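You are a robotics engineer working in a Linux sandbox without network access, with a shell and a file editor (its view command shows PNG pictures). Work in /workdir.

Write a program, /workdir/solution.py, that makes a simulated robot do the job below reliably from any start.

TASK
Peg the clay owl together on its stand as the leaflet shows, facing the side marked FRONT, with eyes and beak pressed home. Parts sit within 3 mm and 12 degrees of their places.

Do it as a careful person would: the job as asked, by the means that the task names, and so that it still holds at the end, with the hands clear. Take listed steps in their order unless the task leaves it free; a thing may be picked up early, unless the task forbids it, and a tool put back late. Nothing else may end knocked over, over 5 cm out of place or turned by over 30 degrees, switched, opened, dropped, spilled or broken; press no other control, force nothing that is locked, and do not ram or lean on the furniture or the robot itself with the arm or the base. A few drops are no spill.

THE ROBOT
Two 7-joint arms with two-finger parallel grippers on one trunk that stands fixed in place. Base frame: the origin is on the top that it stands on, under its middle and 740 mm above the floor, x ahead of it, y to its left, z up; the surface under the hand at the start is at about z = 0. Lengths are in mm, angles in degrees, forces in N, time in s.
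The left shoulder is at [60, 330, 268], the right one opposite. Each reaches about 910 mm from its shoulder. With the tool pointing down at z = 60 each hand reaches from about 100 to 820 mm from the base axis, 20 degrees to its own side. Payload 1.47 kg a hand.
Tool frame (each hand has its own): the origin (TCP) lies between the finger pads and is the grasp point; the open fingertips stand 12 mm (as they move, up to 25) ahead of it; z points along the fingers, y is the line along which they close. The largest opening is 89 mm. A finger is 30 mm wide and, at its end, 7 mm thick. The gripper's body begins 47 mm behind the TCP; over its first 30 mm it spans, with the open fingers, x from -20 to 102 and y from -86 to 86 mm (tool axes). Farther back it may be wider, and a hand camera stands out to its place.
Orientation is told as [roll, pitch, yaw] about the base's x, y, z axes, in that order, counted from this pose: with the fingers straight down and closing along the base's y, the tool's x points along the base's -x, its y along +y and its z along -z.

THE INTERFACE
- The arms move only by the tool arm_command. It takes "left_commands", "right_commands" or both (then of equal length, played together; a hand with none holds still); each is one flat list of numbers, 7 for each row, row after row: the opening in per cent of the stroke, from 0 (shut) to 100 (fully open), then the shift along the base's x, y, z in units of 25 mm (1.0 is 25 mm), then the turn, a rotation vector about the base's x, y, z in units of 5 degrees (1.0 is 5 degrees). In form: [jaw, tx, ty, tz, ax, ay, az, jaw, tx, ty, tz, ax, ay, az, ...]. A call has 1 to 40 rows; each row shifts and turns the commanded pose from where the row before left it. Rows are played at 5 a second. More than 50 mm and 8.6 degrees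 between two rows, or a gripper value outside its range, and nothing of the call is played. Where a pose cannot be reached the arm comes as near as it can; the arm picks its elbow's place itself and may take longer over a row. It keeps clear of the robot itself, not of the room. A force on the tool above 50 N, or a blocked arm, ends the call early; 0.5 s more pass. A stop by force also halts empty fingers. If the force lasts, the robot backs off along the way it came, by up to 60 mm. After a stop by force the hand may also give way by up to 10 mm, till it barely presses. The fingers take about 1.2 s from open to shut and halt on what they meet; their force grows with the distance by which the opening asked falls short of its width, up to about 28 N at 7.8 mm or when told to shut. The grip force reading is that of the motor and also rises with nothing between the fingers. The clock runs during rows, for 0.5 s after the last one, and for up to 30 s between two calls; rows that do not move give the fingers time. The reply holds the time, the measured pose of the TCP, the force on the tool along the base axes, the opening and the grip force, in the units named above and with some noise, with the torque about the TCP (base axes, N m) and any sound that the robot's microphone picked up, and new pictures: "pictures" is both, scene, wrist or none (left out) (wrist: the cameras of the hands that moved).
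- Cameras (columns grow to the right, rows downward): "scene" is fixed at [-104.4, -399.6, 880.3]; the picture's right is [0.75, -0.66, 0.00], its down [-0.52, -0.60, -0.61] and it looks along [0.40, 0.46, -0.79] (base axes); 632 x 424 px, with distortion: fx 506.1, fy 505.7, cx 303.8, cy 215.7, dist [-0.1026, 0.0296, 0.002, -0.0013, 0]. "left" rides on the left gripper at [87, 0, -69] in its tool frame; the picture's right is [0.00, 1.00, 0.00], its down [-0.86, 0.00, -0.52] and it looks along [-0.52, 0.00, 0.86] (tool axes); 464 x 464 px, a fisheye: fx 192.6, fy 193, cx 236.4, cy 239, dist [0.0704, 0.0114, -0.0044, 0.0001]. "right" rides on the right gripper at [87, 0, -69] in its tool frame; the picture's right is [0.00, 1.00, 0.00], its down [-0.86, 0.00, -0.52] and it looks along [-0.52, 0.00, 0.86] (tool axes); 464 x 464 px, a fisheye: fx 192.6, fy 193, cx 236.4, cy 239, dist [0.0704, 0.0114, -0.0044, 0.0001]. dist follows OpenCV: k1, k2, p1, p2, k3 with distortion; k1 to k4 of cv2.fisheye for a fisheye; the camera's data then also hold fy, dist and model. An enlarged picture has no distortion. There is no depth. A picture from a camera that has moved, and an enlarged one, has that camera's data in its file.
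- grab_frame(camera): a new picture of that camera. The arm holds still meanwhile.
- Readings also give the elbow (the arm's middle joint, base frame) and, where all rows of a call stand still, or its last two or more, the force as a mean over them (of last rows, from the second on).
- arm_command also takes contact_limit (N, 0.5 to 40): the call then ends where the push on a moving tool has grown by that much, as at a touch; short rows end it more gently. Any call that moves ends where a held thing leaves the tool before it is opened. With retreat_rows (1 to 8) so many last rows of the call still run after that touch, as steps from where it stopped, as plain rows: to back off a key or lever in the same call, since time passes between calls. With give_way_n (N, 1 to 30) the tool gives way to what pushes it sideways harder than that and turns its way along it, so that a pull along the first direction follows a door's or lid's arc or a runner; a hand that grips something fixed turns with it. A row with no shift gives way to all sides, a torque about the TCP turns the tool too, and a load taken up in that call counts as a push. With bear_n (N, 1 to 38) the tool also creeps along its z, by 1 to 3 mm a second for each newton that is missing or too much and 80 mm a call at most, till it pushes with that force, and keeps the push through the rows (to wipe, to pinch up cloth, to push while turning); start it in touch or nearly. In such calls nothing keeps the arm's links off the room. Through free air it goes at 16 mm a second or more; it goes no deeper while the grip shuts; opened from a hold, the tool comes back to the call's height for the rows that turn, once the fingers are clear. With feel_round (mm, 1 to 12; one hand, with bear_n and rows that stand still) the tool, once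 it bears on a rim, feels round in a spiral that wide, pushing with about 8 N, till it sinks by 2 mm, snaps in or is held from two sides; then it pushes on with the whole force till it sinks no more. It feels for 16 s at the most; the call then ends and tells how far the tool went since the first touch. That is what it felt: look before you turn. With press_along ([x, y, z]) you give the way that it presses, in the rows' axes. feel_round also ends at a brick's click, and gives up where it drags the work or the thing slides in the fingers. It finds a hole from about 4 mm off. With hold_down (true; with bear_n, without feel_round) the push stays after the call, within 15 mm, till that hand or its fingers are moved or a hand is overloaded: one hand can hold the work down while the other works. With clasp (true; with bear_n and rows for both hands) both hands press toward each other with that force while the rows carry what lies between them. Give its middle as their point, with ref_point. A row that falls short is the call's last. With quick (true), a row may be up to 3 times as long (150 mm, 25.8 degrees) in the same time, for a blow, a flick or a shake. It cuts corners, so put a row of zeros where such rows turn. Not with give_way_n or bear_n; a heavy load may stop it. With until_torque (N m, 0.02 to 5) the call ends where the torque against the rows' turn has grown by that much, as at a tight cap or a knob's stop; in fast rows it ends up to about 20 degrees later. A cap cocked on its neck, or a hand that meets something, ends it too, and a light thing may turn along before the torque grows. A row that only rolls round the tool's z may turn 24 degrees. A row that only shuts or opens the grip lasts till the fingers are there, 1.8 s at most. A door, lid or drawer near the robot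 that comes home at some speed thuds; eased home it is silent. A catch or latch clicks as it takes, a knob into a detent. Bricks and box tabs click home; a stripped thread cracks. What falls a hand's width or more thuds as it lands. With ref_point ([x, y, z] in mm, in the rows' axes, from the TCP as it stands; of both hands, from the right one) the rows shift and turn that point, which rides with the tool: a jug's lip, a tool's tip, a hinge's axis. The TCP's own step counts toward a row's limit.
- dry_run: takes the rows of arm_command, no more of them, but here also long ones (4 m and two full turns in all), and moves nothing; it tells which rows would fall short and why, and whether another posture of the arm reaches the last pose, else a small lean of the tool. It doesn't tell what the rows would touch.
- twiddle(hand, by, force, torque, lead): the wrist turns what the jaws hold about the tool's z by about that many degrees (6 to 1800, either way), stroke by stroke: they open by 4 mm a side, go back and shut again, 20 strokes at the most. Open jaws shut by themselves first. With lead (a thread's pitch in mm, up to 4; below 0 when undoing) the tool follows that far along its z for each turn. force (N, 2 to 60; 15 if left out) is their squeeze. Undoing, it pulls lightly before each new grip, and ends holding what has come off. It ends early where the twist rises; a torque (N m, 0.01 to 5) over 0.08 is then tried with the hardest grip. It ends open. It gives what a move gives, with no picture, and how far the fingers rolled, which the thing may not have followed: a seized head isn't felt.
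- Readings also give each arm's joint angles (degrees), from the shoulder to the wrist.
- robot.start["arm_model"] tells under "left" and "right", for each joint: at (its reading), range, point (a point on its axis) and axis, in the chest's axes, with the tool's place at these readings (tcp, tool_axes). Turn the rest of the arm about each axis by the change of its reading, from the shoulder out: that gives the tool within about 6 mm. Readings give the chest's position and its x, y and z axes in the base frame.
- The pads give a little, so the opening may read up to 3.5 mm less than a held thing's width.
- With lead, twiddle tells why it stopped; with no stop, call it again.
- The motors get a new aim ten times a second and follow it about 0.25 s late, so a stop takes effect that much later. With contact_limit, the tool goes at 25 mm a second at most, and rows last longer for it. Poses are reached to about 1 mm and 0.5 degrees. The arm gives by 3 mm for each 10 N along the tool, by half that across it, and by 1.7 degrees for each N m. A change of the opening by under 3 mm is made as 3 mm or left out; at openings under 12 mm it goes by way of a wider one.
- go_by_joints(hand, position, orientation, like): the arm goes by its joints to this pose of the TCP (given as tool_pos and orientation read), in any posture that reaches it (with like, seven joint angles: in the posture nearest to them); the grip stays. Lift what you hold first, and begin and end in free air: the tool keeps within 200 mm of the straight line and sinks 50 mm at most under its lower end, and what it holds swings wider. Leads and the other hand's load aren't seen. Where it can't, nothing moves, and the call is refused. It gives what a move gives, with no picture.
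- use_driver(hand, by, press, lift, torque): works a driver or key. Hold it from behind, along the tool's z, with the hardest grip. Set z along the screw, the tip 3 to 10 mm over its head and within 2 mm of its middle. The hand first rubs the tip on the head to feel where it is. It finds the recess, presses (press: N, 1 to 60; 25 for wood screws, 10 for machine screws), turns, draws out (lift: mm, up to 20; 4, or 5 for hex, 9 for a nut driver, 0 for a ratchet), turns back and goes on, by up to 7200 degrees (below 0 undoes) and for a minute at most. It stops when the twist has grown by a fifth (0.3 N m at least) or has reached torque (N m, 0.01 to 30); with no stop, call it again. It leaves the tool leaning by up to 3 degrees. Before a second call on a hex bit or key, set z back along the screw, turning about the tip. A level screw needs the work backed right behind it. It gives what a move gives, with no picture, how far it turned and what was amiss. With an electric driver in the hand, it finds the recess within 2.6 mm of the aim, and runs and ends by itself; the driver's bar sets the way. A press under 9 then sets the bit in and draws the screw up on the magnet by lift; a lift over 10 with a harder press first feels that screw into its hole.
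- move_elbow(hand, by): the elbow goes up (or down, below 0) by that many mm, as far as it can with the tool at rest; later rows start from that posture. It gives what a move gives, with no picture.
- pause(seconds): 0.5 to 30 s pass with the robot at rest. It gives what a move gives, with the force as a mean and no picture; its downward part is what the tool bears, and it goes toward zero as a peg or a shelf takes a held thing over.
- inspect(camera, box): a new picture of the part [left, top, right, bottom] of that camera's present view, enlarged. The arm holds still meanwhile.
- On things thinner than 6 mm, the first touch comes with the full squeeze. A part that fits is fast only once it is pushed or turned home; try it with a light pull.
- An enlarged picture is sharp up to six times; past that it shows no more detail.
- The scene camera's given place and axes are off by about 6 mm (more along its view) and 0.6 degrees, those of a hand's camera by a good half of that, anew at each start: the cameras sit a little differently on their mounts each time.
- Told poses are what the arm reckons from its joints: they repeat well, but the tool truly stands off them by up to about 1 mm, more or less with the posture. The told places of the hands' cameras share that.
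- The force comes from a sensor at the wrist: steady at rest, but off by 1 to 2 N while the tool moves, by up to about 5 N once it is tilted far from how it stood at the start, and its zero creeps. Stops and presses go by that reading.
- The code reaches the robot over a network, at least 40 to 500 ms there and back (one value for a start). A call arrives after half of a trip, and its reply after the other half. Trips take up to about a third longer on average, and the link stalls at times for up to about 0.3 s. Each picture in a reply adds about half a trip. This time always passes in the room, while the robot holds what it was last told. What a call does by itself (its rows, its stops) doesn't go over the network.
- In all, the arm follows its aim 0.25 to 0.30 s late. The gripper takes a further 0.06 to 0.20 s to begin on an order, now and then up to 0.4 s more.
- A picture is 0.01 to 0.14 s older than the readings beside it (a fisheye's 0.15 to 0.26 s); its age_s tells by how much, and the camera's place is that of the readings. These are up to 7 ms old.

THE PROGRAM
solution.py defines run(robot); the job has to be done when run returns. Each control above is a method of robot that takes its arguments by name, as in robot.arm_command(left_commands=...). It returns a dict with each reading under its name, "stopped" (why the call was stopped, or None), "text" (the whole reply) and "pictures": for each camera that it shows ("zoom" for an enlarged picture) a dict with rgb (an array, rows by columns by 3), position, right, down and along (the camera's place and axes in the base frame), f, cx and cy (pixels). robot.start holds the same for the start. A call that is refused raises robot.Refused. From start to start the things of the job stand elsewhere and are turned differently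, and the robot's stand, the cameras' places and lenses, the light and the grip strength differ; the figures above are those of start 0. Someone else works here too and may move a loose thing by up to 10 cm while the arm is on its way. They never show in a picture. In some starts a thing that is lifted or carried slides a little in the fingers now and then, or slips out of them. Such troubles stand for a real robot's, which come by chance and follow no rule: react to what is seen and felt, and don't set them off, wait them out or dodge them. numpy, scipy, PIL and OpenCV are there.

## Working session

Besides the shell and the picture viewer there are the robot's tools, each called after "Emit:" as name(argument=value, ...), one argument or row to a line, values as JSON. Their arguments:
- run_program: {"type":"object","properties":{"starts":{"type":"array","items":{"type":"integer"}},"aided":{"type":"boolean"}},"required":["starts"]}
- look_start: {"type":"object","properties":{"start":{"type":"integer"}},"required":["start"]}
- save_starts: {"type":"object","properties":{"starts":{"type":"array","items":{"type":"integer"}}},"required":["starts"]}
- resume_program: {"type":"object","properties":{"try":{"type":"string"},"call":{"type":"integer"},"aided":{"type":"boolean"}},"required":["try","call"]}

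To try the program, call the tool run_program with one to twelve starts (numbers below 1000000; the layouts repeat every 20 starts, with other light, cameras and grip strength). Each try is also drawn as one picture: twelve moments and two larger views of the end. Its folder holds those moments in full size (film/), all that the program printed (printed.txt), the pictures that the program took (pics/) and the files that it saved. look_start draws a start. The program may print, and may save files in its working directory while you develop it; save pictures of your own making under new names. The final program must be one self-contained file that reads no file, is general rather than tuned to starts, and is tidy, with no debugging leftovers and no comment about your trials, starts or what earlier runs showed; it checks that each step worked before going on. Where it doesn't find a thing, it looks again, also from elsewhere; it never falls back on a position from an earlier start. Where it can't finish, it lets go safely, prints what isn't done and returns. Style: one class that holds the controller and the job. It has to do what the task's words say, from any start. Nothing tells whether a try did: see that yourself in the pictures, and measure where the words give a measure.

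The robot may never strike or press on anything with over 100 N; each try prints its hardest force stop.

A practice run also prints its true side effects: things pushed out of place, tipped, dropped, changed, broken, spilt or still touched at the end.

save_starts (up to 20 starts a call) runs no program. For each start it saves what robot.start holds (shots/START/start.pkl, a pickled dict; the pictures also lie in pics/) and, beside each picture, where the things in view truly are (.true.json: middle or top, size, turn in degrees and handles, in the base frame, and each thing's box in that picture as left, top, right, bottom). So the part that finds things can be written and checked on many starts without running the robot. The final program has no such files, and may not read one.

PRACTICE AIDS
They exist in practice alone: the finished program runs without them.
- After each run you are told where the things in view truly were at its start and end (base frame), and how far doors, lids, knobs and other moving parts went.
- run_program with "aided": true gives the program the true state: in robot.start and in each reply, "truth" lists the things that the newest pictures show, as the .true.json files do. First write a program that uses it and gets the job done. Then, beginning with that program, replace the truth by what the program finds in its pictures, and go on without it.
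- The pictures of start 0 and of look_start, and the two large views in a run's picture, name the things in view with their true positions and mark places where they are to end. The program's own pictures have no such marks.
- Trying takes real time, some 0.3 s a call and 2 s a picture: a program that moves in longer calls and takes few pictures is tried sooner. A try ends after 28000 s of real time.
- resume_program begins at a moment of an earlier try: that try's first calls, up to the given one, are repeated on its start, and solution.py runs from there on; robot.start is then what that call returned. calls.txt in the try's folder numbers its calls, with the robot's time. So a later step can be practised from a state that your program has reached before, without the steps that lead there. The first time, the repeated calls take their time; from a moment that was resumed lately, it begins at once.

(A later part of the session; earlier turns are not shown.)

```bash
cd /workdir; wc -l src/*.py; cat build.py; cat src/devtail.py
```

```text
   149 src/a_geometry.py
   200 src/b_arm.py
   137 src/c_solids.py
    88 src/d_shapes.py
   224 src/e_vision.py
   273 src/f_finding.py
   196 src/g_grasps.py
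   581 src/h_builder.py
   642 src/i_handling.py
  2490 total
"build.py [final | resume STATE.pkl]"
import glob,sys,re
s=''.join(open(f).read() for f in sorted(glob.glob('/workdir/src/[a-z]_*.py')))
if sys.argv[1:2]==['final']:
    out=[]
    for l in s.split('\n'):
        if '#DEV:' in l: out.append(re.match(' *',l)[0]+l.split('#DEV:')[1])
        elif '#DEV' not in l: out.append(l)
    s='\n'.join(out)
else:
    s+=open('/workdir/devtail.py').read()+'RESUME = %r\n'%(open(sys.argv[2],'rb').read() if sys.argv[1:2]==['resume'] else None)
open('/workdir/solution.py','w').write(s);compile(s,'s','exec');print(len(s.split('\n')),'lines')cat: src/devtail.py: No such file or directory
```

```bash
cd /workdir; python3 sm.py 025 | cut -c1-260
```

```text
== 025_start100 
 c106 0 foot: R-direct11 d1 o o p10 (0,0,-0) p0 S-0.2 
 c142 1 foot: R-lay19 d- lay@c155 forget-foot L-direct11 d4 o o p10 (-2,-1,6) p2 S-0.2 
 c512 10 tuft: L-pass16 fit0.00@c518 forget-tuft R-pass12 PASS d1 o o p-0 S0.1 
 c607 11 tuft: L-lay34 QERR@c610 PASS d1 o nr o p-0 S0.4 S-0.3 S-0.2 S-0.3 S-0.4 S0.1 S0.3 S-0.5 S0.3 S0.3 S0.3 S0.3 S0.1
== 025_start101 
 c77 0 foot: R-direct6 d3 o o p10 (0,0,0) p3 S0.1 
 c115 1 foot: L-lay19 d- lay@c129 forget-foot L-direct14 d8 o o p1 S-0.2 
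 c236 3 body: L-direct1 d1 o
== 025_start102 
 c87 0 foot: L-direct6 d3 o o p10 (-1,-2,5) p0 S0.1 
 c122 1 foot: L-lay19 d- lay@c135 forget-foot L-direct13 d6 o o p4 S-0.1 
 c249 3 body: L-direct1 d0 o o p33 (1,-1,1) p-0 S-0.6 
 c470 9 beak: L-direct10 d1 o QERR@c500 o p1 h20 S0.1 
== 025_start103 
 c110 1 foot: R-lay19 d- lay@c123 forget-foot L-direct13 d10 o o p4 S-0.1 
 c238 3 body: L-direct1 d1 o!gap d15 o nr
== 025_start104 
 c105 0 foot: R-direct6 d4
== 025_start105 
 c93 0 foot: L-pass18 PASS fit0.49@c123 d3 o o p1 S0.0 
 c143 1 foot: R-lay19 d- lay@c155 forget-foot R-direct15 d7 o!gap d- lay@c199 forget-foot L-direct11 d6 o o p10 (-2,-0,6) p4 S0.0 
 c394 5 wing: L-direct1 nr d1 nr nr nr nr nr nr nr nr o!gap d- lay@c421 forget-wing L-direct5 d3 o o p0 S-0.1 
 c476 6 head: L-direct4 nr d1 o o p0 S-0.1 
 c549 8 eye: L-direct9 nr d1 o o p1 h20 S0.4 
 c677 11 tuft: L-pass13 PASS d0 o o p-0 S-0.1 STRAIGHTEN@c730 S0.0 S-0.3 S-0.2 S-0.2 S-0.3 S0.0 S0.1 S-0.3 S0.4 S0.5 hidden@c756 UNSEEN@c756 S0.3 S0.1 S0.2
== 025_start107 
 c92 0 foot: R-pass16 PASS fit0.60@c120 d4 o o p1 S0.1 
 c146 1 foot: R-lay19 d- lay@c158 forget-foot R-direct14 d5 o o p1 S0.1 
 c361 6 head: R-direct2 nr nr nr nr nr nr nr nr d0 o nr o p0 S-0.1 
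 c437 8 eye: L-direct7 d0 o o p1 h20 h30 h39 S0.7 PRESS@c475 h20 h30 h39 S0.8 PRESS@c492 h20 h30 h39 S0.7 
 c509 9 beak: L-direct11 fit0.54@c524 d3 o o p1 h20 S0.3 
 c594 11 tuft: L-pass16 PASS d0 o nr o p0 S0.3 STRAIGHTEN@c647 S-0.5 S-0.4 S-0.4 S-0.3 S-0.5 S0.2 S-0.2 S-0.6 S0.5 S0.5 S0.1 S0.1 S0.1
== 025_start108 
 c268 5 wing: R-direct2 d1 o o p11 (-0,0,-0) p0 S0.0 
 c377 8 eye: L-direct12 nr R-direct15 nr fit0.49@c394 d6 nr nr o o p2 h20 S0.2 
 c513 11 tuft: L-pass16 fit0.00@c520 forget-tuft L-pass13 PASS d0 QERR@c569 o o p-1 S0.2 S-0.3 S-0.3 S-0.3 S-0.4 S0.2 S0.1 S-0.5 S0.1 S0.3 hidden@c592 UNSEEN@c592 S0.3 S0.2 S0.3
== 025_start109 
 c284 5 wing: R-direct4 d4 nr nr nr NOSTAGE@c300 d10 nr nr nr NOSTAGE@c303 d16 nr nr nr NOSTAGE@c306 d23 nr nr nr NOSTAGE@c309 PASS d3 o o p-0 S0.1 
 c542 11 tuft: R-lay28 PASS d6 o o p3 S0.1 STRAIGHTEN@c592 S-0.7 S-0.6 S-0.5 S-0.6 S-0.5 S-0.1 S-0.0 S-0.7 S0.4 S0.4 S0.2 S0.1 S0.2
== 025_start110 
 c97 0 foot: L-pass14 PASS fit0.47@c125 d4 o o p3 S0.2 
 c150 1 foot: L-lay19 fit0.64@c165 d- lay@c165 forget-foot L-direct15 d7 o o p0 S-0.4 
 c222 2 tail: L-pass11 fit0.00@c229 forget-tail L-direct13 d1 o o p-0 S-0.1 
 c279 3 body: L-direct3 fit0.26@c295 d2 o o p0 S0.0 
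 c353 5 wing: L-makeshift32 nr nr nr nr nr nr nr d- lay@c367 forget-wing L-direct4 d2 o o p0 S0.0 
 c536 9 beak: L-direct12 nr d2 o o p1 h20 S0.2 
 c573 10 tuft: L-pass18 nr QERR@c583 PASS d0 o nr o p-0 S-0.0 
== 025_start116 
 c89 0 foot: R-direct5 QERR@c152 forget-foot R-direct9 nr NOSTAGE@c187 nr NOSTAGE@c187 forget-foot R-direct9 nr NOSTAGE@c241 fit0.14@c290 d- lay@c290 forget-foot R-direct10 d5 o o p1 S0.0 
 c351 1 foot: R-lay19 d- lay@c364 forget-foot L-direct11 d6 o o p3 S0.2 
 c652 8 eye: R-pass18 nr PASS d- lay@c676 forget-eye R-pass20 PASS d1 o o p1 h20 S0.4 
 c840 11 tuft: R-lay33 d- lay@c852 forget-tuft L-pass14 PASS d2 o o p-0 S-0.0 S-0.3 S-0.3 S-0.1 S-0.4 S0.1 S0.2 S-0.2 S0.6 S0.4 S0.3 S0.1 S0.3
== 025_start117 
 c111 0 foot: L-direct10 fit0.64@c124 d7 o o p1 S-0.1 
 c254 3 body: R-direct1 nr d0 o o p0 S-0.5 
 c328 5 wing: R-direct9 nr d5 o o p-0 S0.2 
 c405 7 eye: L-direct9 QERR@c407 d1 o o p0 h20 S0.3 
 c444 8 eye: L-direct12 QERR@c446 d1 nr o o p1 h20 S0.5 
 c485 9 beak: L-direct16 d4 o o p1 h20 hidden@c525 UNSEEN@c525 S0.1 
```

```bash
cd /workdir; cat devtail.py; cat src/a_geometry.py src/b_arm.py src/c_solids.py
```

```text
# ---- dev
import time, pickle, traceback, builtins, os
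np.set_printoptions(precision=2, suppress=True, linewidth=250, legacy='1.25')
_t0 = time.time(); _f = None; _n = [0]; _B = [None]; _calls = [0]
def LOG(*a):
    global _f
    if _f is None: _f = open('log.txt', 'w')
    builtins.print('%4d c%d' % (time.time() - _t0, _calls[0]), *a, file=_f, flush=True)
def SHOW(name, views, things):
    if not views: return
    os.makedirs('dbg', exist_ok=True); ims = []
    for v in views:
        im = np.clip(v.rgb * 1.1, 0, 255).astype(np.uint8)
        for t in things:
            P, N, C = outline(t.shape, t.T, v, v.robot + as_solids(o for o in things if o is not t))
            for u, c in zip(project(v, apply(t.T, P)), C):
                cv2.circle(im, tuple(np.round(u).astype(int)), 1, (255, 0, 0) if c == 'dark' else (0, 255, 255), -1)
        ims.append(cv2.resize(im, (464, 464)))
    _n[0] += 1; f = 'dbg/%03d_c%d_%s' % (_n[0], _calls[0], name.replace(' ', ''))
    cv2.imwrite(f + '.jpg', np.hstack(ims)[..., ::-1])
    pickle.dump(dict(views=[dict(rgb=cv2.imencode('.png', np.clip(v.rgb * .7, 0, 255).round().astype(np.uint8))[1], T=v.T, lens=v.lens, hand=v.hand, slack=v.slack, reply=v.reply) for v in views],
                     things=[(t.kind, t.T) for t in things], known=[(t.kind, t.T) for t in _B[0].things]), open(f + '.pkl', 'wb'))
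class Spy:
    def __init__(s, robot): s.r = robot; s.start = robot.start; s.Refused = robot.Refused; s.t = {}; s.go = []
    def __getattr__(s, name):
        def call(**k):
            t = time.time()
            r = getattr(s.r, name)(**k); _calls[0] += 1
            a = s.t.setdefault(name, [0, 0]); a[0] += 1; a[1] = round(a[1] + time.time() - t, 1)
            for key in r:
                if 'sound' in key or 'heard' in key: LOG('SOUND', key, repr(r[key]))
            return r
        return call
_view_of = OwlBuilder.view_of
def _v(self, c, p):
    v = _view_of(self, c, p); v.reply = {k: x for k, x in self.reply.items() if k not in ('pictures', 'truth', 'text')}; return v
OwlBuilder.view_of = _v
def _state(b):
    return dict(things=[(t.kind, t.T, None if t.step is None else [s is t.step for s in STEPS].index(True), t.agreement) for t in b.things],
                reply={k: x for k, x in b.reply.items() if k not in ('pictures', 'truth')},
                **{k: getattr(b, k) for k in ('jaws', 'walls', 'wall_solids', 'edges', 'gains', 'lenses', 'told_mounts', 'mounts')})
def _restore(b, st):
    for k, v in st.items(): setattr(b, k, v)
    b.things = []
    for kind, T, step, ag in st['things']:
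        t = new_thing(kind, T); t.step = None if step is None else STEPS[step]; t.agreement = ag; t.snapped = True; b.things.append(t)
_do_step = OwlBuilder.do_step
def _d(self, step):
    k = [s is step for s in STEPS].index(True)
    if self.is_home(step): return True
    LOG('==== STEP', k, step.kind, 'clock', self.reply['clock']); os.path.exists('state%d.pkl' % k) or pickle.dump(_state(self), open('state%d.pkl' % k, 'wb'))
    return _do_step(self, step)
OwlBuilder.do_step = _d
def run(robot):
    spy = Spy(robot)
    try:
        if RESUME:
            st = pickle.loads(RESUME); now = robot.start
            pic = dict(rgb=np.tile(np.uint8([70, 100, 80]), (9, 9, 1)), position=[0, 0, 0], right=X, down=Y, along=Z, f=1, cx=0, cy=0)
            spy.start = dict(st['reply'], pictures={h: pic for h in HANDS})
            b = _B[0] = OwlBuilder(spy); _restore(b, st); b.get_bearings = lambda: True; b.note(spy.pause(seconds=0.5))
        else: b = _B[0] = OwlBuilder(spy)
        b.build()
    except Exception:
        LOG(traceback.format_exc()); print(traceback.format_exc()[-600:])
    LOG('END', spy.t, 'clock', _B[0].reply['clock']); pickle.dump(_state(_B[0]), open('state_end.pkl', 'wb'))
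"""Pegs the clay owl together on its stand.  Lengths are in mm, angles in degrees, forces in N."""
from functools import lru_cache, partial
from itertools import combinations, product
from types import SimpleNamespace as Record

import cv2
import numpy as np
from scipy.spatial import ConvexHull, cKDTree
from scipy.spatial.transform import Rotation

X, Y, Z = np.eye(3)
HANDS = ("left", "right")
OTHER = {"left": "right", "right": "left"}


# ---------------------------------------------------------------- poses and cameras

def norm(v):
    return np.linalg.norm(v, axis=-1)


def unit(v):
    v = np.asarray(v, float)
    return v / (norm(v)[..., None] + 1e-12)


def turn(vector):
    """Rotation matrix of a rotation vector in degrees."""
    return cv2.Rodrigues(np.radians(np.asarray(vector, float)))[0]


def turn_vector(R):
    return Rotation.from_matrix(R).as_rotvec(degrees=True)


def angle_of(R):
    return np.degrees(np.arccos(np.clip((np.trace(R[:3, :3]) - 1) / 2, -1, 1)))


def angle_between(a, b):
    return np.degrees(np.arccos(np.clip((unit(a) * unit(b)).sum(-1), -1, 1)))


def turn_onto(a, b):
    """The least rotation that takes direction a to direction b."""
    axis = np.cross(a, b)
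    if norm(axis) < 1e-9:
        axis = np.cross(a, X if abs(unit(a)[0]) < 0.9 else Y)
    return turn(unit(axis) * angle_between(a, b))


def pose(place=(0, 0, 0), R=None):
    T = np.eye(4)
    T[:3, 3] = place
    if R is not None:
        T[:3, :3] = R
    return T


def spin(vector):
    return pose(R=turn(vector))


def inverse(T):
    return pose(-T[:3, :3].T @ T[:3, 3], T[:3, :3].T)


def apply(T, points):
    return np.asarray(points) @ T[:3, :3].T + T[:3, 3]


def shifted(T, by):
    return pose(T[:3, 3] + by, T[:3, :3])


def between(A, B, share):
    """The pose that lies the given share of the straight way from A to B."""
    R = turn(share * turn_vector(B[:3, :3] @ A[:3, :3].T)) @ A[:3, :3]
    return pose(A[:3, 3] + share * (B[:3, 3] - A[:3, 3]), R)


def apart(A, B):
    """Distance and angle between two poses."""
    return norm(A[:3, 3] - B[:3, 3]), angle_of(A[:3, :3].T @ B[:3, :3])


TOOL_DOWN = np.diag([-1.0, 1.0, -1.0])


def tool_pose(reply, hand):
    R = Rotation.from_euler("xyz", reply[hand + "_orientation"], degrees=True).as_matrix()
    return pose(reply[hand + "_tool_pos"], R @ TOOL_DOWN)


def orientation_of(T):
    return Rotation.from_matrix(T[:3, :3] @ TOOL_DOWN).as_euler("xyz", degrees=True)


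def camera_pose(picture):
    axes = np.array([picture["right"], picture["down"], picture["along"]]).T
    return pose(picture["position"], Rotation.from_matrix(axes).as_matrix())


def lens_of(picture):
    K = np.array([[picture["f"], 0, picture["cx"]],
                  [0, picture.get("fy", picture["f"]), picture["cy"]], [0, 0, 1]], float)
    return Record(K=K, model=picture.get("model"), dist=np.array(picture.get("dist", ()), float))


def to_pixels(lens, points):
    """Pixels of points that are given in the camera's own axes."""
    x, y, z = np.moveaxis(points, -1, 0)
    k = lens.dist
    if lens.model == "fisheye":
        r = np.hypot(x, y) + 1e-9
        t = np.minimum(np.arctan2(r, z), 1.6)
        t2 = t * t
        s = t * (1 + t2 * (k[0] + t2 * (k[1] + t2 * (k[2] + t2 * k[3])))) / r
        a, b = x * s, y * s
    else:
        z = np.maximum(z, 1.0)
        a, b = x / z, y / z
        if lens.model == "radial":
            r2 = np.minimum(a * a + b * b, 4.0)
            s = 1 + r2 * (k[0] + r2 * (k[1] + r2 * k[4]))
            a, b = (a * s + 2 * k[2] * a * b + k[3] * (r2 + 2 * a * a),
                    b * s + k[2] * (r2 + 2 * b * b) + 2 * k[3] * a * b)
    return np.stack([lens.K[0, 0] * a + lens.K[0, 2], lens.K[1, 1] * b + lens.K[1, 2]], -1)


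def project(view, points):
    return to_pixels(view.lens, apply(inverse(view.T), points))


def rays(view, pixels):
    """Directions in the base frame along which the given pixels look."""
    pixels = np.asarray(pixels, float).reshape(-1, 1, 2)
    lens = view.lens
    if lens.model == "fisheye":
        flat = cv2.fisheye.undistortPoints(pixels, lens.K, lens.dist)
    else:
        flat = cv2.undistortPoints(pixels, lens.K, lens.dist if lens.model else None)
    return unit(np.c_[flat[:, 0], np.ones(len(flat))]) @ view.T[:3, :3].T


def at_height(view, pixels, z):
    """The points at height z that the given pixels show."""
    d = rays(view, pixels)
    return view.T[:3, 3] + d * ((z - view.T[2, 3]) / np.minimum(d[:, 2:], -1e-3))


# ---------------------------------------------------------------- the arms

# The right arm with all joints at zero, from its shoulder; the left arm is its mirror image.
SIDE = {"left": -1.0, "right": 1.0}
JOINT_POINTS = np.array([[0, 0, 0], [0, 0, 0], [0, 0, 293], [52.5, 0, 293], [-25, 0, 635.5],
                         [-25, 0, 635.5], [-101, 0, 732.5], [-101, 0, 882.4]])
JOINT_LOW = np.array([-175, -116, -175, -3, -175, -95, -175.0])
JOINT_HIGH = np.array([175, 118, 175, 179, 175, 178, 175.0])
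TOOL_AT_ZERO = np.diag([-1.0, -1.0, 1.0])
LINK_SHAPES = {  # link: (radius, centre line)
    0: (48, [(0, 0, -250), (0, 0, -100)]),
    1: (47, [(0, 0, -60), (0, -8, 5), (0, 45, 0)]),
    2: (46, [(0, 85, -3), (0, 85, 100), (0, 0, 115), (0, 0, 170)]),
    3: (44, [(0, 0, 215), (0, 0, 265), (52.5, 5, 293), (52.5, -40, 293)]),
    4: (42, [(52.5, -78, 293), (-22, -80, 385), (-25, 3, 390), (-25, 0, 440)]),
    5: (38, [(-25, 0, 480), (-25, 0, 510), (-25, -68, 565), (-25, -70, 638)]),
    6: (41, [(-25, -30, 635), (-25, 10, 633), (-101, 0, 628), (-101, 0, 720)]),
}
WRIST_BALLS = np.array([[0, 0, -215, 58], [0, 0, -275, 60]])  # in the tool's axes, with room to spare
ARM_GIVE = np.array([0.13, 0.13, 0.28])  # mm for each N
SELF_GAPS = [(8, (0, 2), 42), (8, (3, 5), 30), (6, (0, 2), 30), (5, (0, 2), 22)]  # closer, the arm swerves of itself
MEETING_GAPS = [(8, 6, 30), (6, 8, 30), (6, 6, 42)]  # between the arms, up to these links, while the hands meet


def beads(line, spacing):
    """Points along a line of straight pieces."""
    line = np.array(line, float)
    out = [line[:1]]
    for a, b in zip(line, line[1:]):
        out.append(np.linspace(a, b, int(np.ceil(norm(b - a) / spacing)) + 1)[1:])
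    return np.concatenate(out)


ARM_BALLS = np.array([[link, *(p - JOINT_POINTS[max(link - 1, 0)]), radius]
                      for link, (radius, line) in LINK_SHAPES.items() for p in beads(line, 48)])
BALL_LINK = ARM_BALLS[:, 0].astype(int)


def shoulder(hand):
    return np.array([60, -330 * SIDE[hand], 268])


def axis_turns(axis, angles):
    """Rotation matrices about y (axis 1) or z (axis 2), for an array of angles in radians."""
    c, s = np.cos(angles), np.sin(angles)
    i, j = (2, 0) if axis == 1 else (0, 1)
    R = np.zeros(np.shape(angles) + (3, 3))
    R[..., axis, axis] = 1
    R[..., i, i] = R[..., j, j] = c
    R[..., i, j], R[..., j, i] = -s, s
    return R


def link_frames(hand, joints):
    """Rotations and origins of the base, the seven links and the tool, for N postures."""
    q = np.radians(np.atleast_2d(joints))
    R = np.zeros((len(q), 9, 3, 3))
    p = np.zeros((len(q), 9, 3))
    R[:, 0], p[:, :2] = np.eye(3), shoulder(hand)
    for i in range(7):
        R[:, i + 1] = R[:, i] @ (axis_turns(1, q[:, i]) if i % 2 else axis_turns(2, SIDE[hand] * q[:, i]))
        p[:, i + 2] = p[:, i + 1] + R[:, i + 1] @ (JOINT_POINTS[i + 1] - JOINT_POINTS[i])
    R[:, 8] = R[:, 7] @ TOOL_AT_ZERO
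    return R, p


def tool_of(hand, joints):
    """The tool's pose for each of an array of postures."""
    R, p = link_frames(hand, np.reshape(joints, (-1, 7)))
    T = np.tile(np.eye(4), (len(R), 1, 1))
    T[:, :3, :3], T[:, :3, 3] = R[:, 8], p[:, 8]
    return T.reshape(np.shape(joints)[:-1] + (4, 4))


def postures(hand, poses, step=12.0, spare=12.0, sag=60.0):
    """Joint angles that put the tool at any of some poses, and at which; in closed form for each angle of joint 7."""
    poses = np.reshape(poses, (-1, 4, 4))
    which, branch, q7 = (a.ravel() for a in np.meshgrid(np.arange(len(poses)), [1.0, -1.0],
                                                        np.radians(np.arange(-162.0, 163, step))))
    R7 = poses[which, :3, :3] @ TOOL_AT_ZERO
    R6 = R7 @ axis_turns(2, -q7)
    wrist = poses[which, :3, 3] - R7 @ (JOINT_POINTS[7] - JOINT_POINTS[6]) - R6 @ (JOINT_POINTS[6] - JOINT_POINTS[5])
    s = np.einsum("nij,ni->nj", R6, shoulder(hand) - wrist)
    upper, fore = JOINT_POINTS[3], JOINT_POINTS[4] - JOINT_POINTS[3]
    with np.errstate(invalid="ignore", divide="ignore"):
        bend = np.arccos((norm(s) ** 2 - upper @ upper - fore @ fore) / (2 * norm(upper) * norm(fore)))
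        q4 = bend + np.arctan2(upper[0], upper[2]) - np.arctan2(fore[0], fore[2])
        t = -(axis_turns(1, -q4) @ upper + fore)
        q6 = branch * np.arccos(t[:, 2] / np.hypot(s[:, 0], s[:, 2])) - np.arctan2(s[:, 0], s[:, 2])
        u = np.einsum("nij,nj->ni", axis_turns(1, q6), s)
        q5 = np.arctan2(t[:, 1], t[:, 0]) - np.arctan2(u[:, 1], u[:, 0])
        R3 = R6 @ axis_turns(1, -q6) @ axis_turns(2, -q5) @ axis_turns(1, -q4)
        q2 = np.arccos(np.clip(R3[:, 2, 2], -1, 1))
        q1 = np.arctan2(R3[:, 1, 2], R3[:, 0, 2])
        q3 = np.arctan2(R3[:, 2, 1], -R3[:, 2, 0])
    q = np.r_[np.c_[q1, q2, q3, q4, q5, q6, q7], np.c_[q1 + np.pi, -q2, q3 + np.pi, q4, q5, q6, q7]]
    real = np.isfinite(q).all(1)
    q, which = np.degrees(q[real]), np.tile(which, 2)[real]
    q[:, ::2] *= SIDE[hand]
    middle = (JOINT_LOW + JOINT_HIGH) / 2
    q = (q - middle + 180) % 360 - 180 + middle
    within = joint_room(q) > spare
    within[within] = elbow_sag(hand, q[within]) < sag
    return q[within], which[within]


def joint_room(joints):
    return np.minimum(joints - JOINT_LOW, JOINT_HIGH - joints).min(-1)


def jacobians(hand, R, p):
    axes = np.stack([R[:, i + 1, :, 1] if i % 2 else SIDE[hand] * R[:, i + 1, :, 2] for i in range(7)], 1)
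    return np.concatenate([np.cross(axes, p[:, 8:] - p[:, 1:8]) / 300, axes], -1).transpose(0, 2, 1)


def agility(hand, joints):
    """How far postures are from a singular one."""
    J = jacobians(hand, *link_frames(hand, joints))
    return np.sqrt(np.abs(np.linalg.eigvalsh(J @ J.transpose(0, 2, 1))[:, 0]))


def elbow_sag(hand, joints):
    """By what angle the elbow has swung from its highest place, about the line from shoulder to wrist."""
    elbow, wrist = np.moveaxis(link_frames(hand, joints)[1][:, 4:6] - shoulder(hand), 1, 0)
    return angle_between(np.cross(wrist, elbow), np.cross(wrist, Z))


def follow(hand, joints, way):
    """The postures that N given ones pass through as the tool follows a list of close poses."""
    q = np.array(np.atleast_2d(joints), float)
    out = []
    for T in way:
        for _ in range(2):
            R, p = link_frames(hand, q)
            J = jacobians(hand, R, p)
            D = T[..., :3, :3] @ R[:, 8].transpose(0, 2, 1)
            D = (D - D.transpose(0, 2, 1)) / 2
            miss = np.c_[(T[..., :3, 3] - p[:, 8]) / 300, D[:, 2, 1], D[:, 0, 2], D[:, 1, 0]]
            Jt = J.transpose(0, 2, 1)
            q = q + np.degrees((Jt @ np.linalg.solve(J @ Jt + 1e-5 * np.eye(6), miss[..., None]))[..., 0])
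        out.append(q)
    return np.array(out)


def straight(A, B, step=15.0, angle=5.0):
    """Close poses on the straight way from A to B, without A."""
    distance, turned = apart(A, B)
    count = int(max(1, np.ceil(distance / step), np.ceil(turned / angle)))
    return [between(A, B, (i + 1) / count) for i in range(count)]


def sweep(hand, start, end):
    """The tool's way, in steps that fit a row, as all joints turn evenly from one posture to another."""
    way = tool_of(hand, np.linspace(start, end, 21))
    steps = np.array([apart(A, B) for A, B in zip(way, way[1:])]) / (42, 7.5)
    return tool_of(hand, np.linspace(start, end, int(20 * steps.max()) + 3))[1:]


def knuckle(opening):
    """Where a finger's outer hinge lies (y, z in the tool's axes) at this opening."""
    y = opening / 2 + 26.0
    return y, np.sqrt(55.0 ** 2 - (y - 35.0) ** 2) - 90.8


def hand_balls(opening):
    """A rough hull of the gripper and its camera, as balls in the tool's axes."""
    y, z = knuckle(opening)
    half = [(0, 14, -125, 42), (0, 20, -95, 38), (0, 25, -68, 30), (0, y - 4, z, 22),
            (0, y - 18, z + 24, 20), (7, y - 22, z + 51, 12), (-7, y - 22, z + 51, 12)]
    camera = [(50, 0, -112, 20), (70, 0, -95, 20), (92, 0, -78, 26)]
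    return np.array(half + [(a, -b, c, r) for a, b, c, r in half] + camera, float)


def arm_balls(hand, joints, on_tool):
    """Centres (N, balls, 3), radii and links of the balls that cover an arm and what rides on its tool."""
    R, p = link_frames(hand, joints)
    links = np.r_[BALL_LINK, np.full(len(on_tool), 8)]
    local = np.r_[ARM_BALLS[:, 1:4] * [1, SIDE[hand], 1], on_tool[:, :3]]
    return p[:, links] + np.einsum("nbij,bj->nbi", R[:, links], local), np.r_[ARM_BALLS[:, 4], on_tool[:, 3]], links


def box(T, low, high):
    """An obstacle that spans low to high in the axes T."""
    low, high = np.array(low, float), np.array(high, float)
    T, half = T @ pose((low + high) / 2), np.abs(high - low) / 2
    return Record(into=inverse(T), half=half, top=T[2, 3] + np.abs(T[2, :3]) @ half)


def box_distance(block, points):
    d = np.abs(apply(block.into, points)) - block.half
    return norm(np.maximum(d, 0)) + np.minimum(d.max(-1), 0)


def ball_gap(centres, radii, others, other_radii):
    """The least gap between two sets of balls, for each of N postures."""
    square = ((centres ** 2).sum(-1)[..., None] + (others ** 2).sum(-1)[..., None, :]
              - 2 * centres @ np.swapaxes(others, -1, -2))
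    return (np.sqrt(np.maximum(square, 0)) - radii[:, None] - other_radii).min((-1, -2))


# ---------------------------------------------------------------- shapes

def all_round(count):
    """Directions spread evenly over the sphere."""
    i = np.arange(count) + 0.5
    z, a = 1 - 2 * i / count, np.pi * (1 + 5 ** 0.5) * i
    return np.c_[np.sqrt(1 - z * z) * np.cos(a), np.sqrt(1 - z * z) * np.sin(a), z]


def lump(centre, radii, powers=(2, 2), turned=(0, 0, 0), floor=None, count=900):
    """Points on a superellipsoid, cut flat below z = floor."""
    d = all_round(count)
    a = np.abs(d)
    size = ((a[:, 0] ** powers[0] + a[:, 1] ** powers[0]) ** (powers[1] / powers[0]) + a[:, 2] ** powers[1])
    points = (d / size[:, None] ** (1 / powers[1]) * radii) @ turn(turned).T + centre
    return points if floor is None else cut(points, -Z, -floor)


def cut(points, normal, offset):
    """The corners of the points' hull, less what lies beyond a plane."""
    faces = ConvexHull(points).simplices
    edges = np.sort(np.r_[faces[:, :2], faces[:, 1:], faces[:, ::2]], 1)
    over = points @ normal - offset
    i, j = np.unique(edges[over[edges[:, 0]] * over[edges[:, 1]] < 0], axis=0).T
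    return np.r_[points[over <= 0], points[i] + (points[j] - points[i]) * (over[i] / (over[i] - over[j]))[:, None]]


def oblong(length, width, z=0.0):
    return np.array([[a * length / 2, b * width / 2, z] for a, b in ((1, 1), (-1, 1), (-1, -1), (1, -1))])


def ring(radius, z=0.0, count=32):
    a = np.arange(count) * 2 * np.pi / count
    return np.c_[radius * np.cos(a), radius * np.sin(a), np.full(count, z)]


def stack(section, *sizes):
    return np.concatenate([section(*size) for size in sizes])


def corners(low, high):
    return np.array(list(product(*zip(low, high))), float)


def piece(points, colour):
    """A convex piece of one colour, with planes that bound it."""
    if len(points) <= 32:
        planes = np.unique(ConvexHull(points).equations.round(4), axis=0)
    else:
        normals = np.r_[all_round(110), np.eye(3), -np.eye(3), ring(1, 0, 16)]
        planes = np.c_[normals, -(points @ normals.T).max(0)]
    middle = (points.min(0) + points.max(0)) / 2
    return Record(points=points, colour=colour, planes=planes, middle=middle, half=np.ptp(points, axis=0) / 2,
                  reach=norm(points - middle).max())


def mark(T, rim):
    """A dark opening or spot, lying in the x-y plane of T."""
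    return Record(points=apply(T, rim), colour="dark", normal=T[:3, 2], middle=T[:3, 3])


def piece_distance(part, points):
    return (points @ part.planes[:, :3].T + part.planes[:, 3]).max(-1)


def ray_span(part, eye, points, grown=0.0):
    """Where the rays from the eye enter a piece, as a share of the way to each point (inf: they miss it)."""
    start = part.planes[:, :3] @ eye + part.planes[:, 3] - grown
    rate = (points - eye) @ part.planes[:, :3].T + 1e-12
    cross = -start / rate
    enter = np.where(rate < 0, cross, 0).max(1)
    return np.where(enter < np.where(rate > 0, cross, np.inf).min(1), enter, np.inf)


ARM_PIECE = [piece(48 * all_round(20), "white")]


@lru_cache(None)
def hand_pieces(opening):
    """The gripper and its cameras in the tool's axes; the first two pieces are the pads."""
    y, z = knuckle(opening)
    swing = pose((0, 35, -90.8), turn(X * (40.15 - np.degrees(np.arctan2(y - 35, z + 90.8)))))

    def slab(width, outline):
        return np.array([[x, *p] for x in (-width / 2, width / 2) for p in outline], float)

    pad = np.array([[s * x, b, c] for s in (-1, 1) for b in (-26, -19) for x, c in ((15.2, 22), (15.2, 58.5), (13, 60.8))])
    finger = [pad + (0, y, z),
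              slab(15, [(-20, 22), (-14, 22), (-20, 53), (-14, 53)]) + (0, y, z),
              slab(19, [(-21, 22), (-13, 22), (6, 2), (3, -6), (-5, -4), (-21, 12)]) + (0, y, z),
              slab(29, [(14, -77), (26, -80), (y - 22, z + 19), (y - 8, z + 13), (y - 13, z + 23)]),
              apply(swing, slab(13, [(0, 0), (10, -8), (52, 14), (51, 24), (40, 47), (30, 44)]))]
    body = np.r_[ring(40, -150, 12), stack(oblong, (62, 50, -105), (44, 96, -105), (42, 102, -60), (32, 90, -47.5)),
                 corners((0, -35, -105), (30, 35, -47))]
    lens = pose((87, 0, -69), turn(Y * -31))
    strut = slab(13, [(28, -128), (28, -110), (85, -76), (85, -94)])[:, [1, 0, 2]]
    return ([piece(p * [1, side, 1], "black") for p in finger for side in (1, -1)]
            + [piece(body, "white"), piece(corners((-55, -16, -116), (-29, 16, -79)), "black"),
               piece(apply(lens, corners((-13, -13, -25), (13, 13, 2))), "camera"), piece(strut, "camera")])


def robot_solids(reply, hands=HANDS):
    """Arms and hands as they stand, to tell what they hide."""
    out = []
    for hand in hands:
        centres, _, _ = arm_balls(hand, reply[hand + "_joint angles"], np.zeros((0, 4)))
        out += [(pose(centre), ARM_PIECE) for centre in centres[0]]
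        out.append((tool_pose(reply, hand), hand_pieces(round(reply[hand + "_width"]))))
    return out


def surface(points, spacing):
    """Points about so far apart all over the hull of the given ones."""
    out = [points]
    for a, b, c in points[ConvexHull(points).simplices]:
        n = int(max(norm(b - a), norm(c - a)) / spacing) + 1
        if n > 1:
            i, j = np.triu_indices(n + 1)
            out.append(a + np.outer(i / n, b - a) + np.outer(1 - j / n, c - a))
    out = np.concatenate(out)
    return out[np.unique((out / spacing).round(), axis=0, return_index=True)[1]]


def solid(pieces, marks=(), twins=1, grips=(), rests=(0,)):
    """A thing's shape; twins is how often it looks the same in a turn about its z (0: always)."""
    points = np.concatenate([p.points for p in pieces])
    middle = (points.min(0) + points.max(0)) / 2
    main = pieces[0]
    clay = np.concatenate([p.points for p in pieces if p.colour == main.colour])
    return Record(pieces=pieces, marks=list(marks), twins=twins, grips=grips, rests=rests,
                  area=ConvexHull(clay).area / 3.3, bulky=main.half.min() > 15,
                  core=0.3 * main.middle + 0.7 * main.points[(main.points @ all_round(20).T).argmax(0)],
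                  middle=middle, reach=norm(points - middle).max(), colour=main.colour,
                  hull=points[np.unique((points @ all_round(600).T).argmax(0))], silhouettes=None,
                  skin=np.concatenate([surface(p.points, 1.5) for p in pieces]) if grips else None)
```

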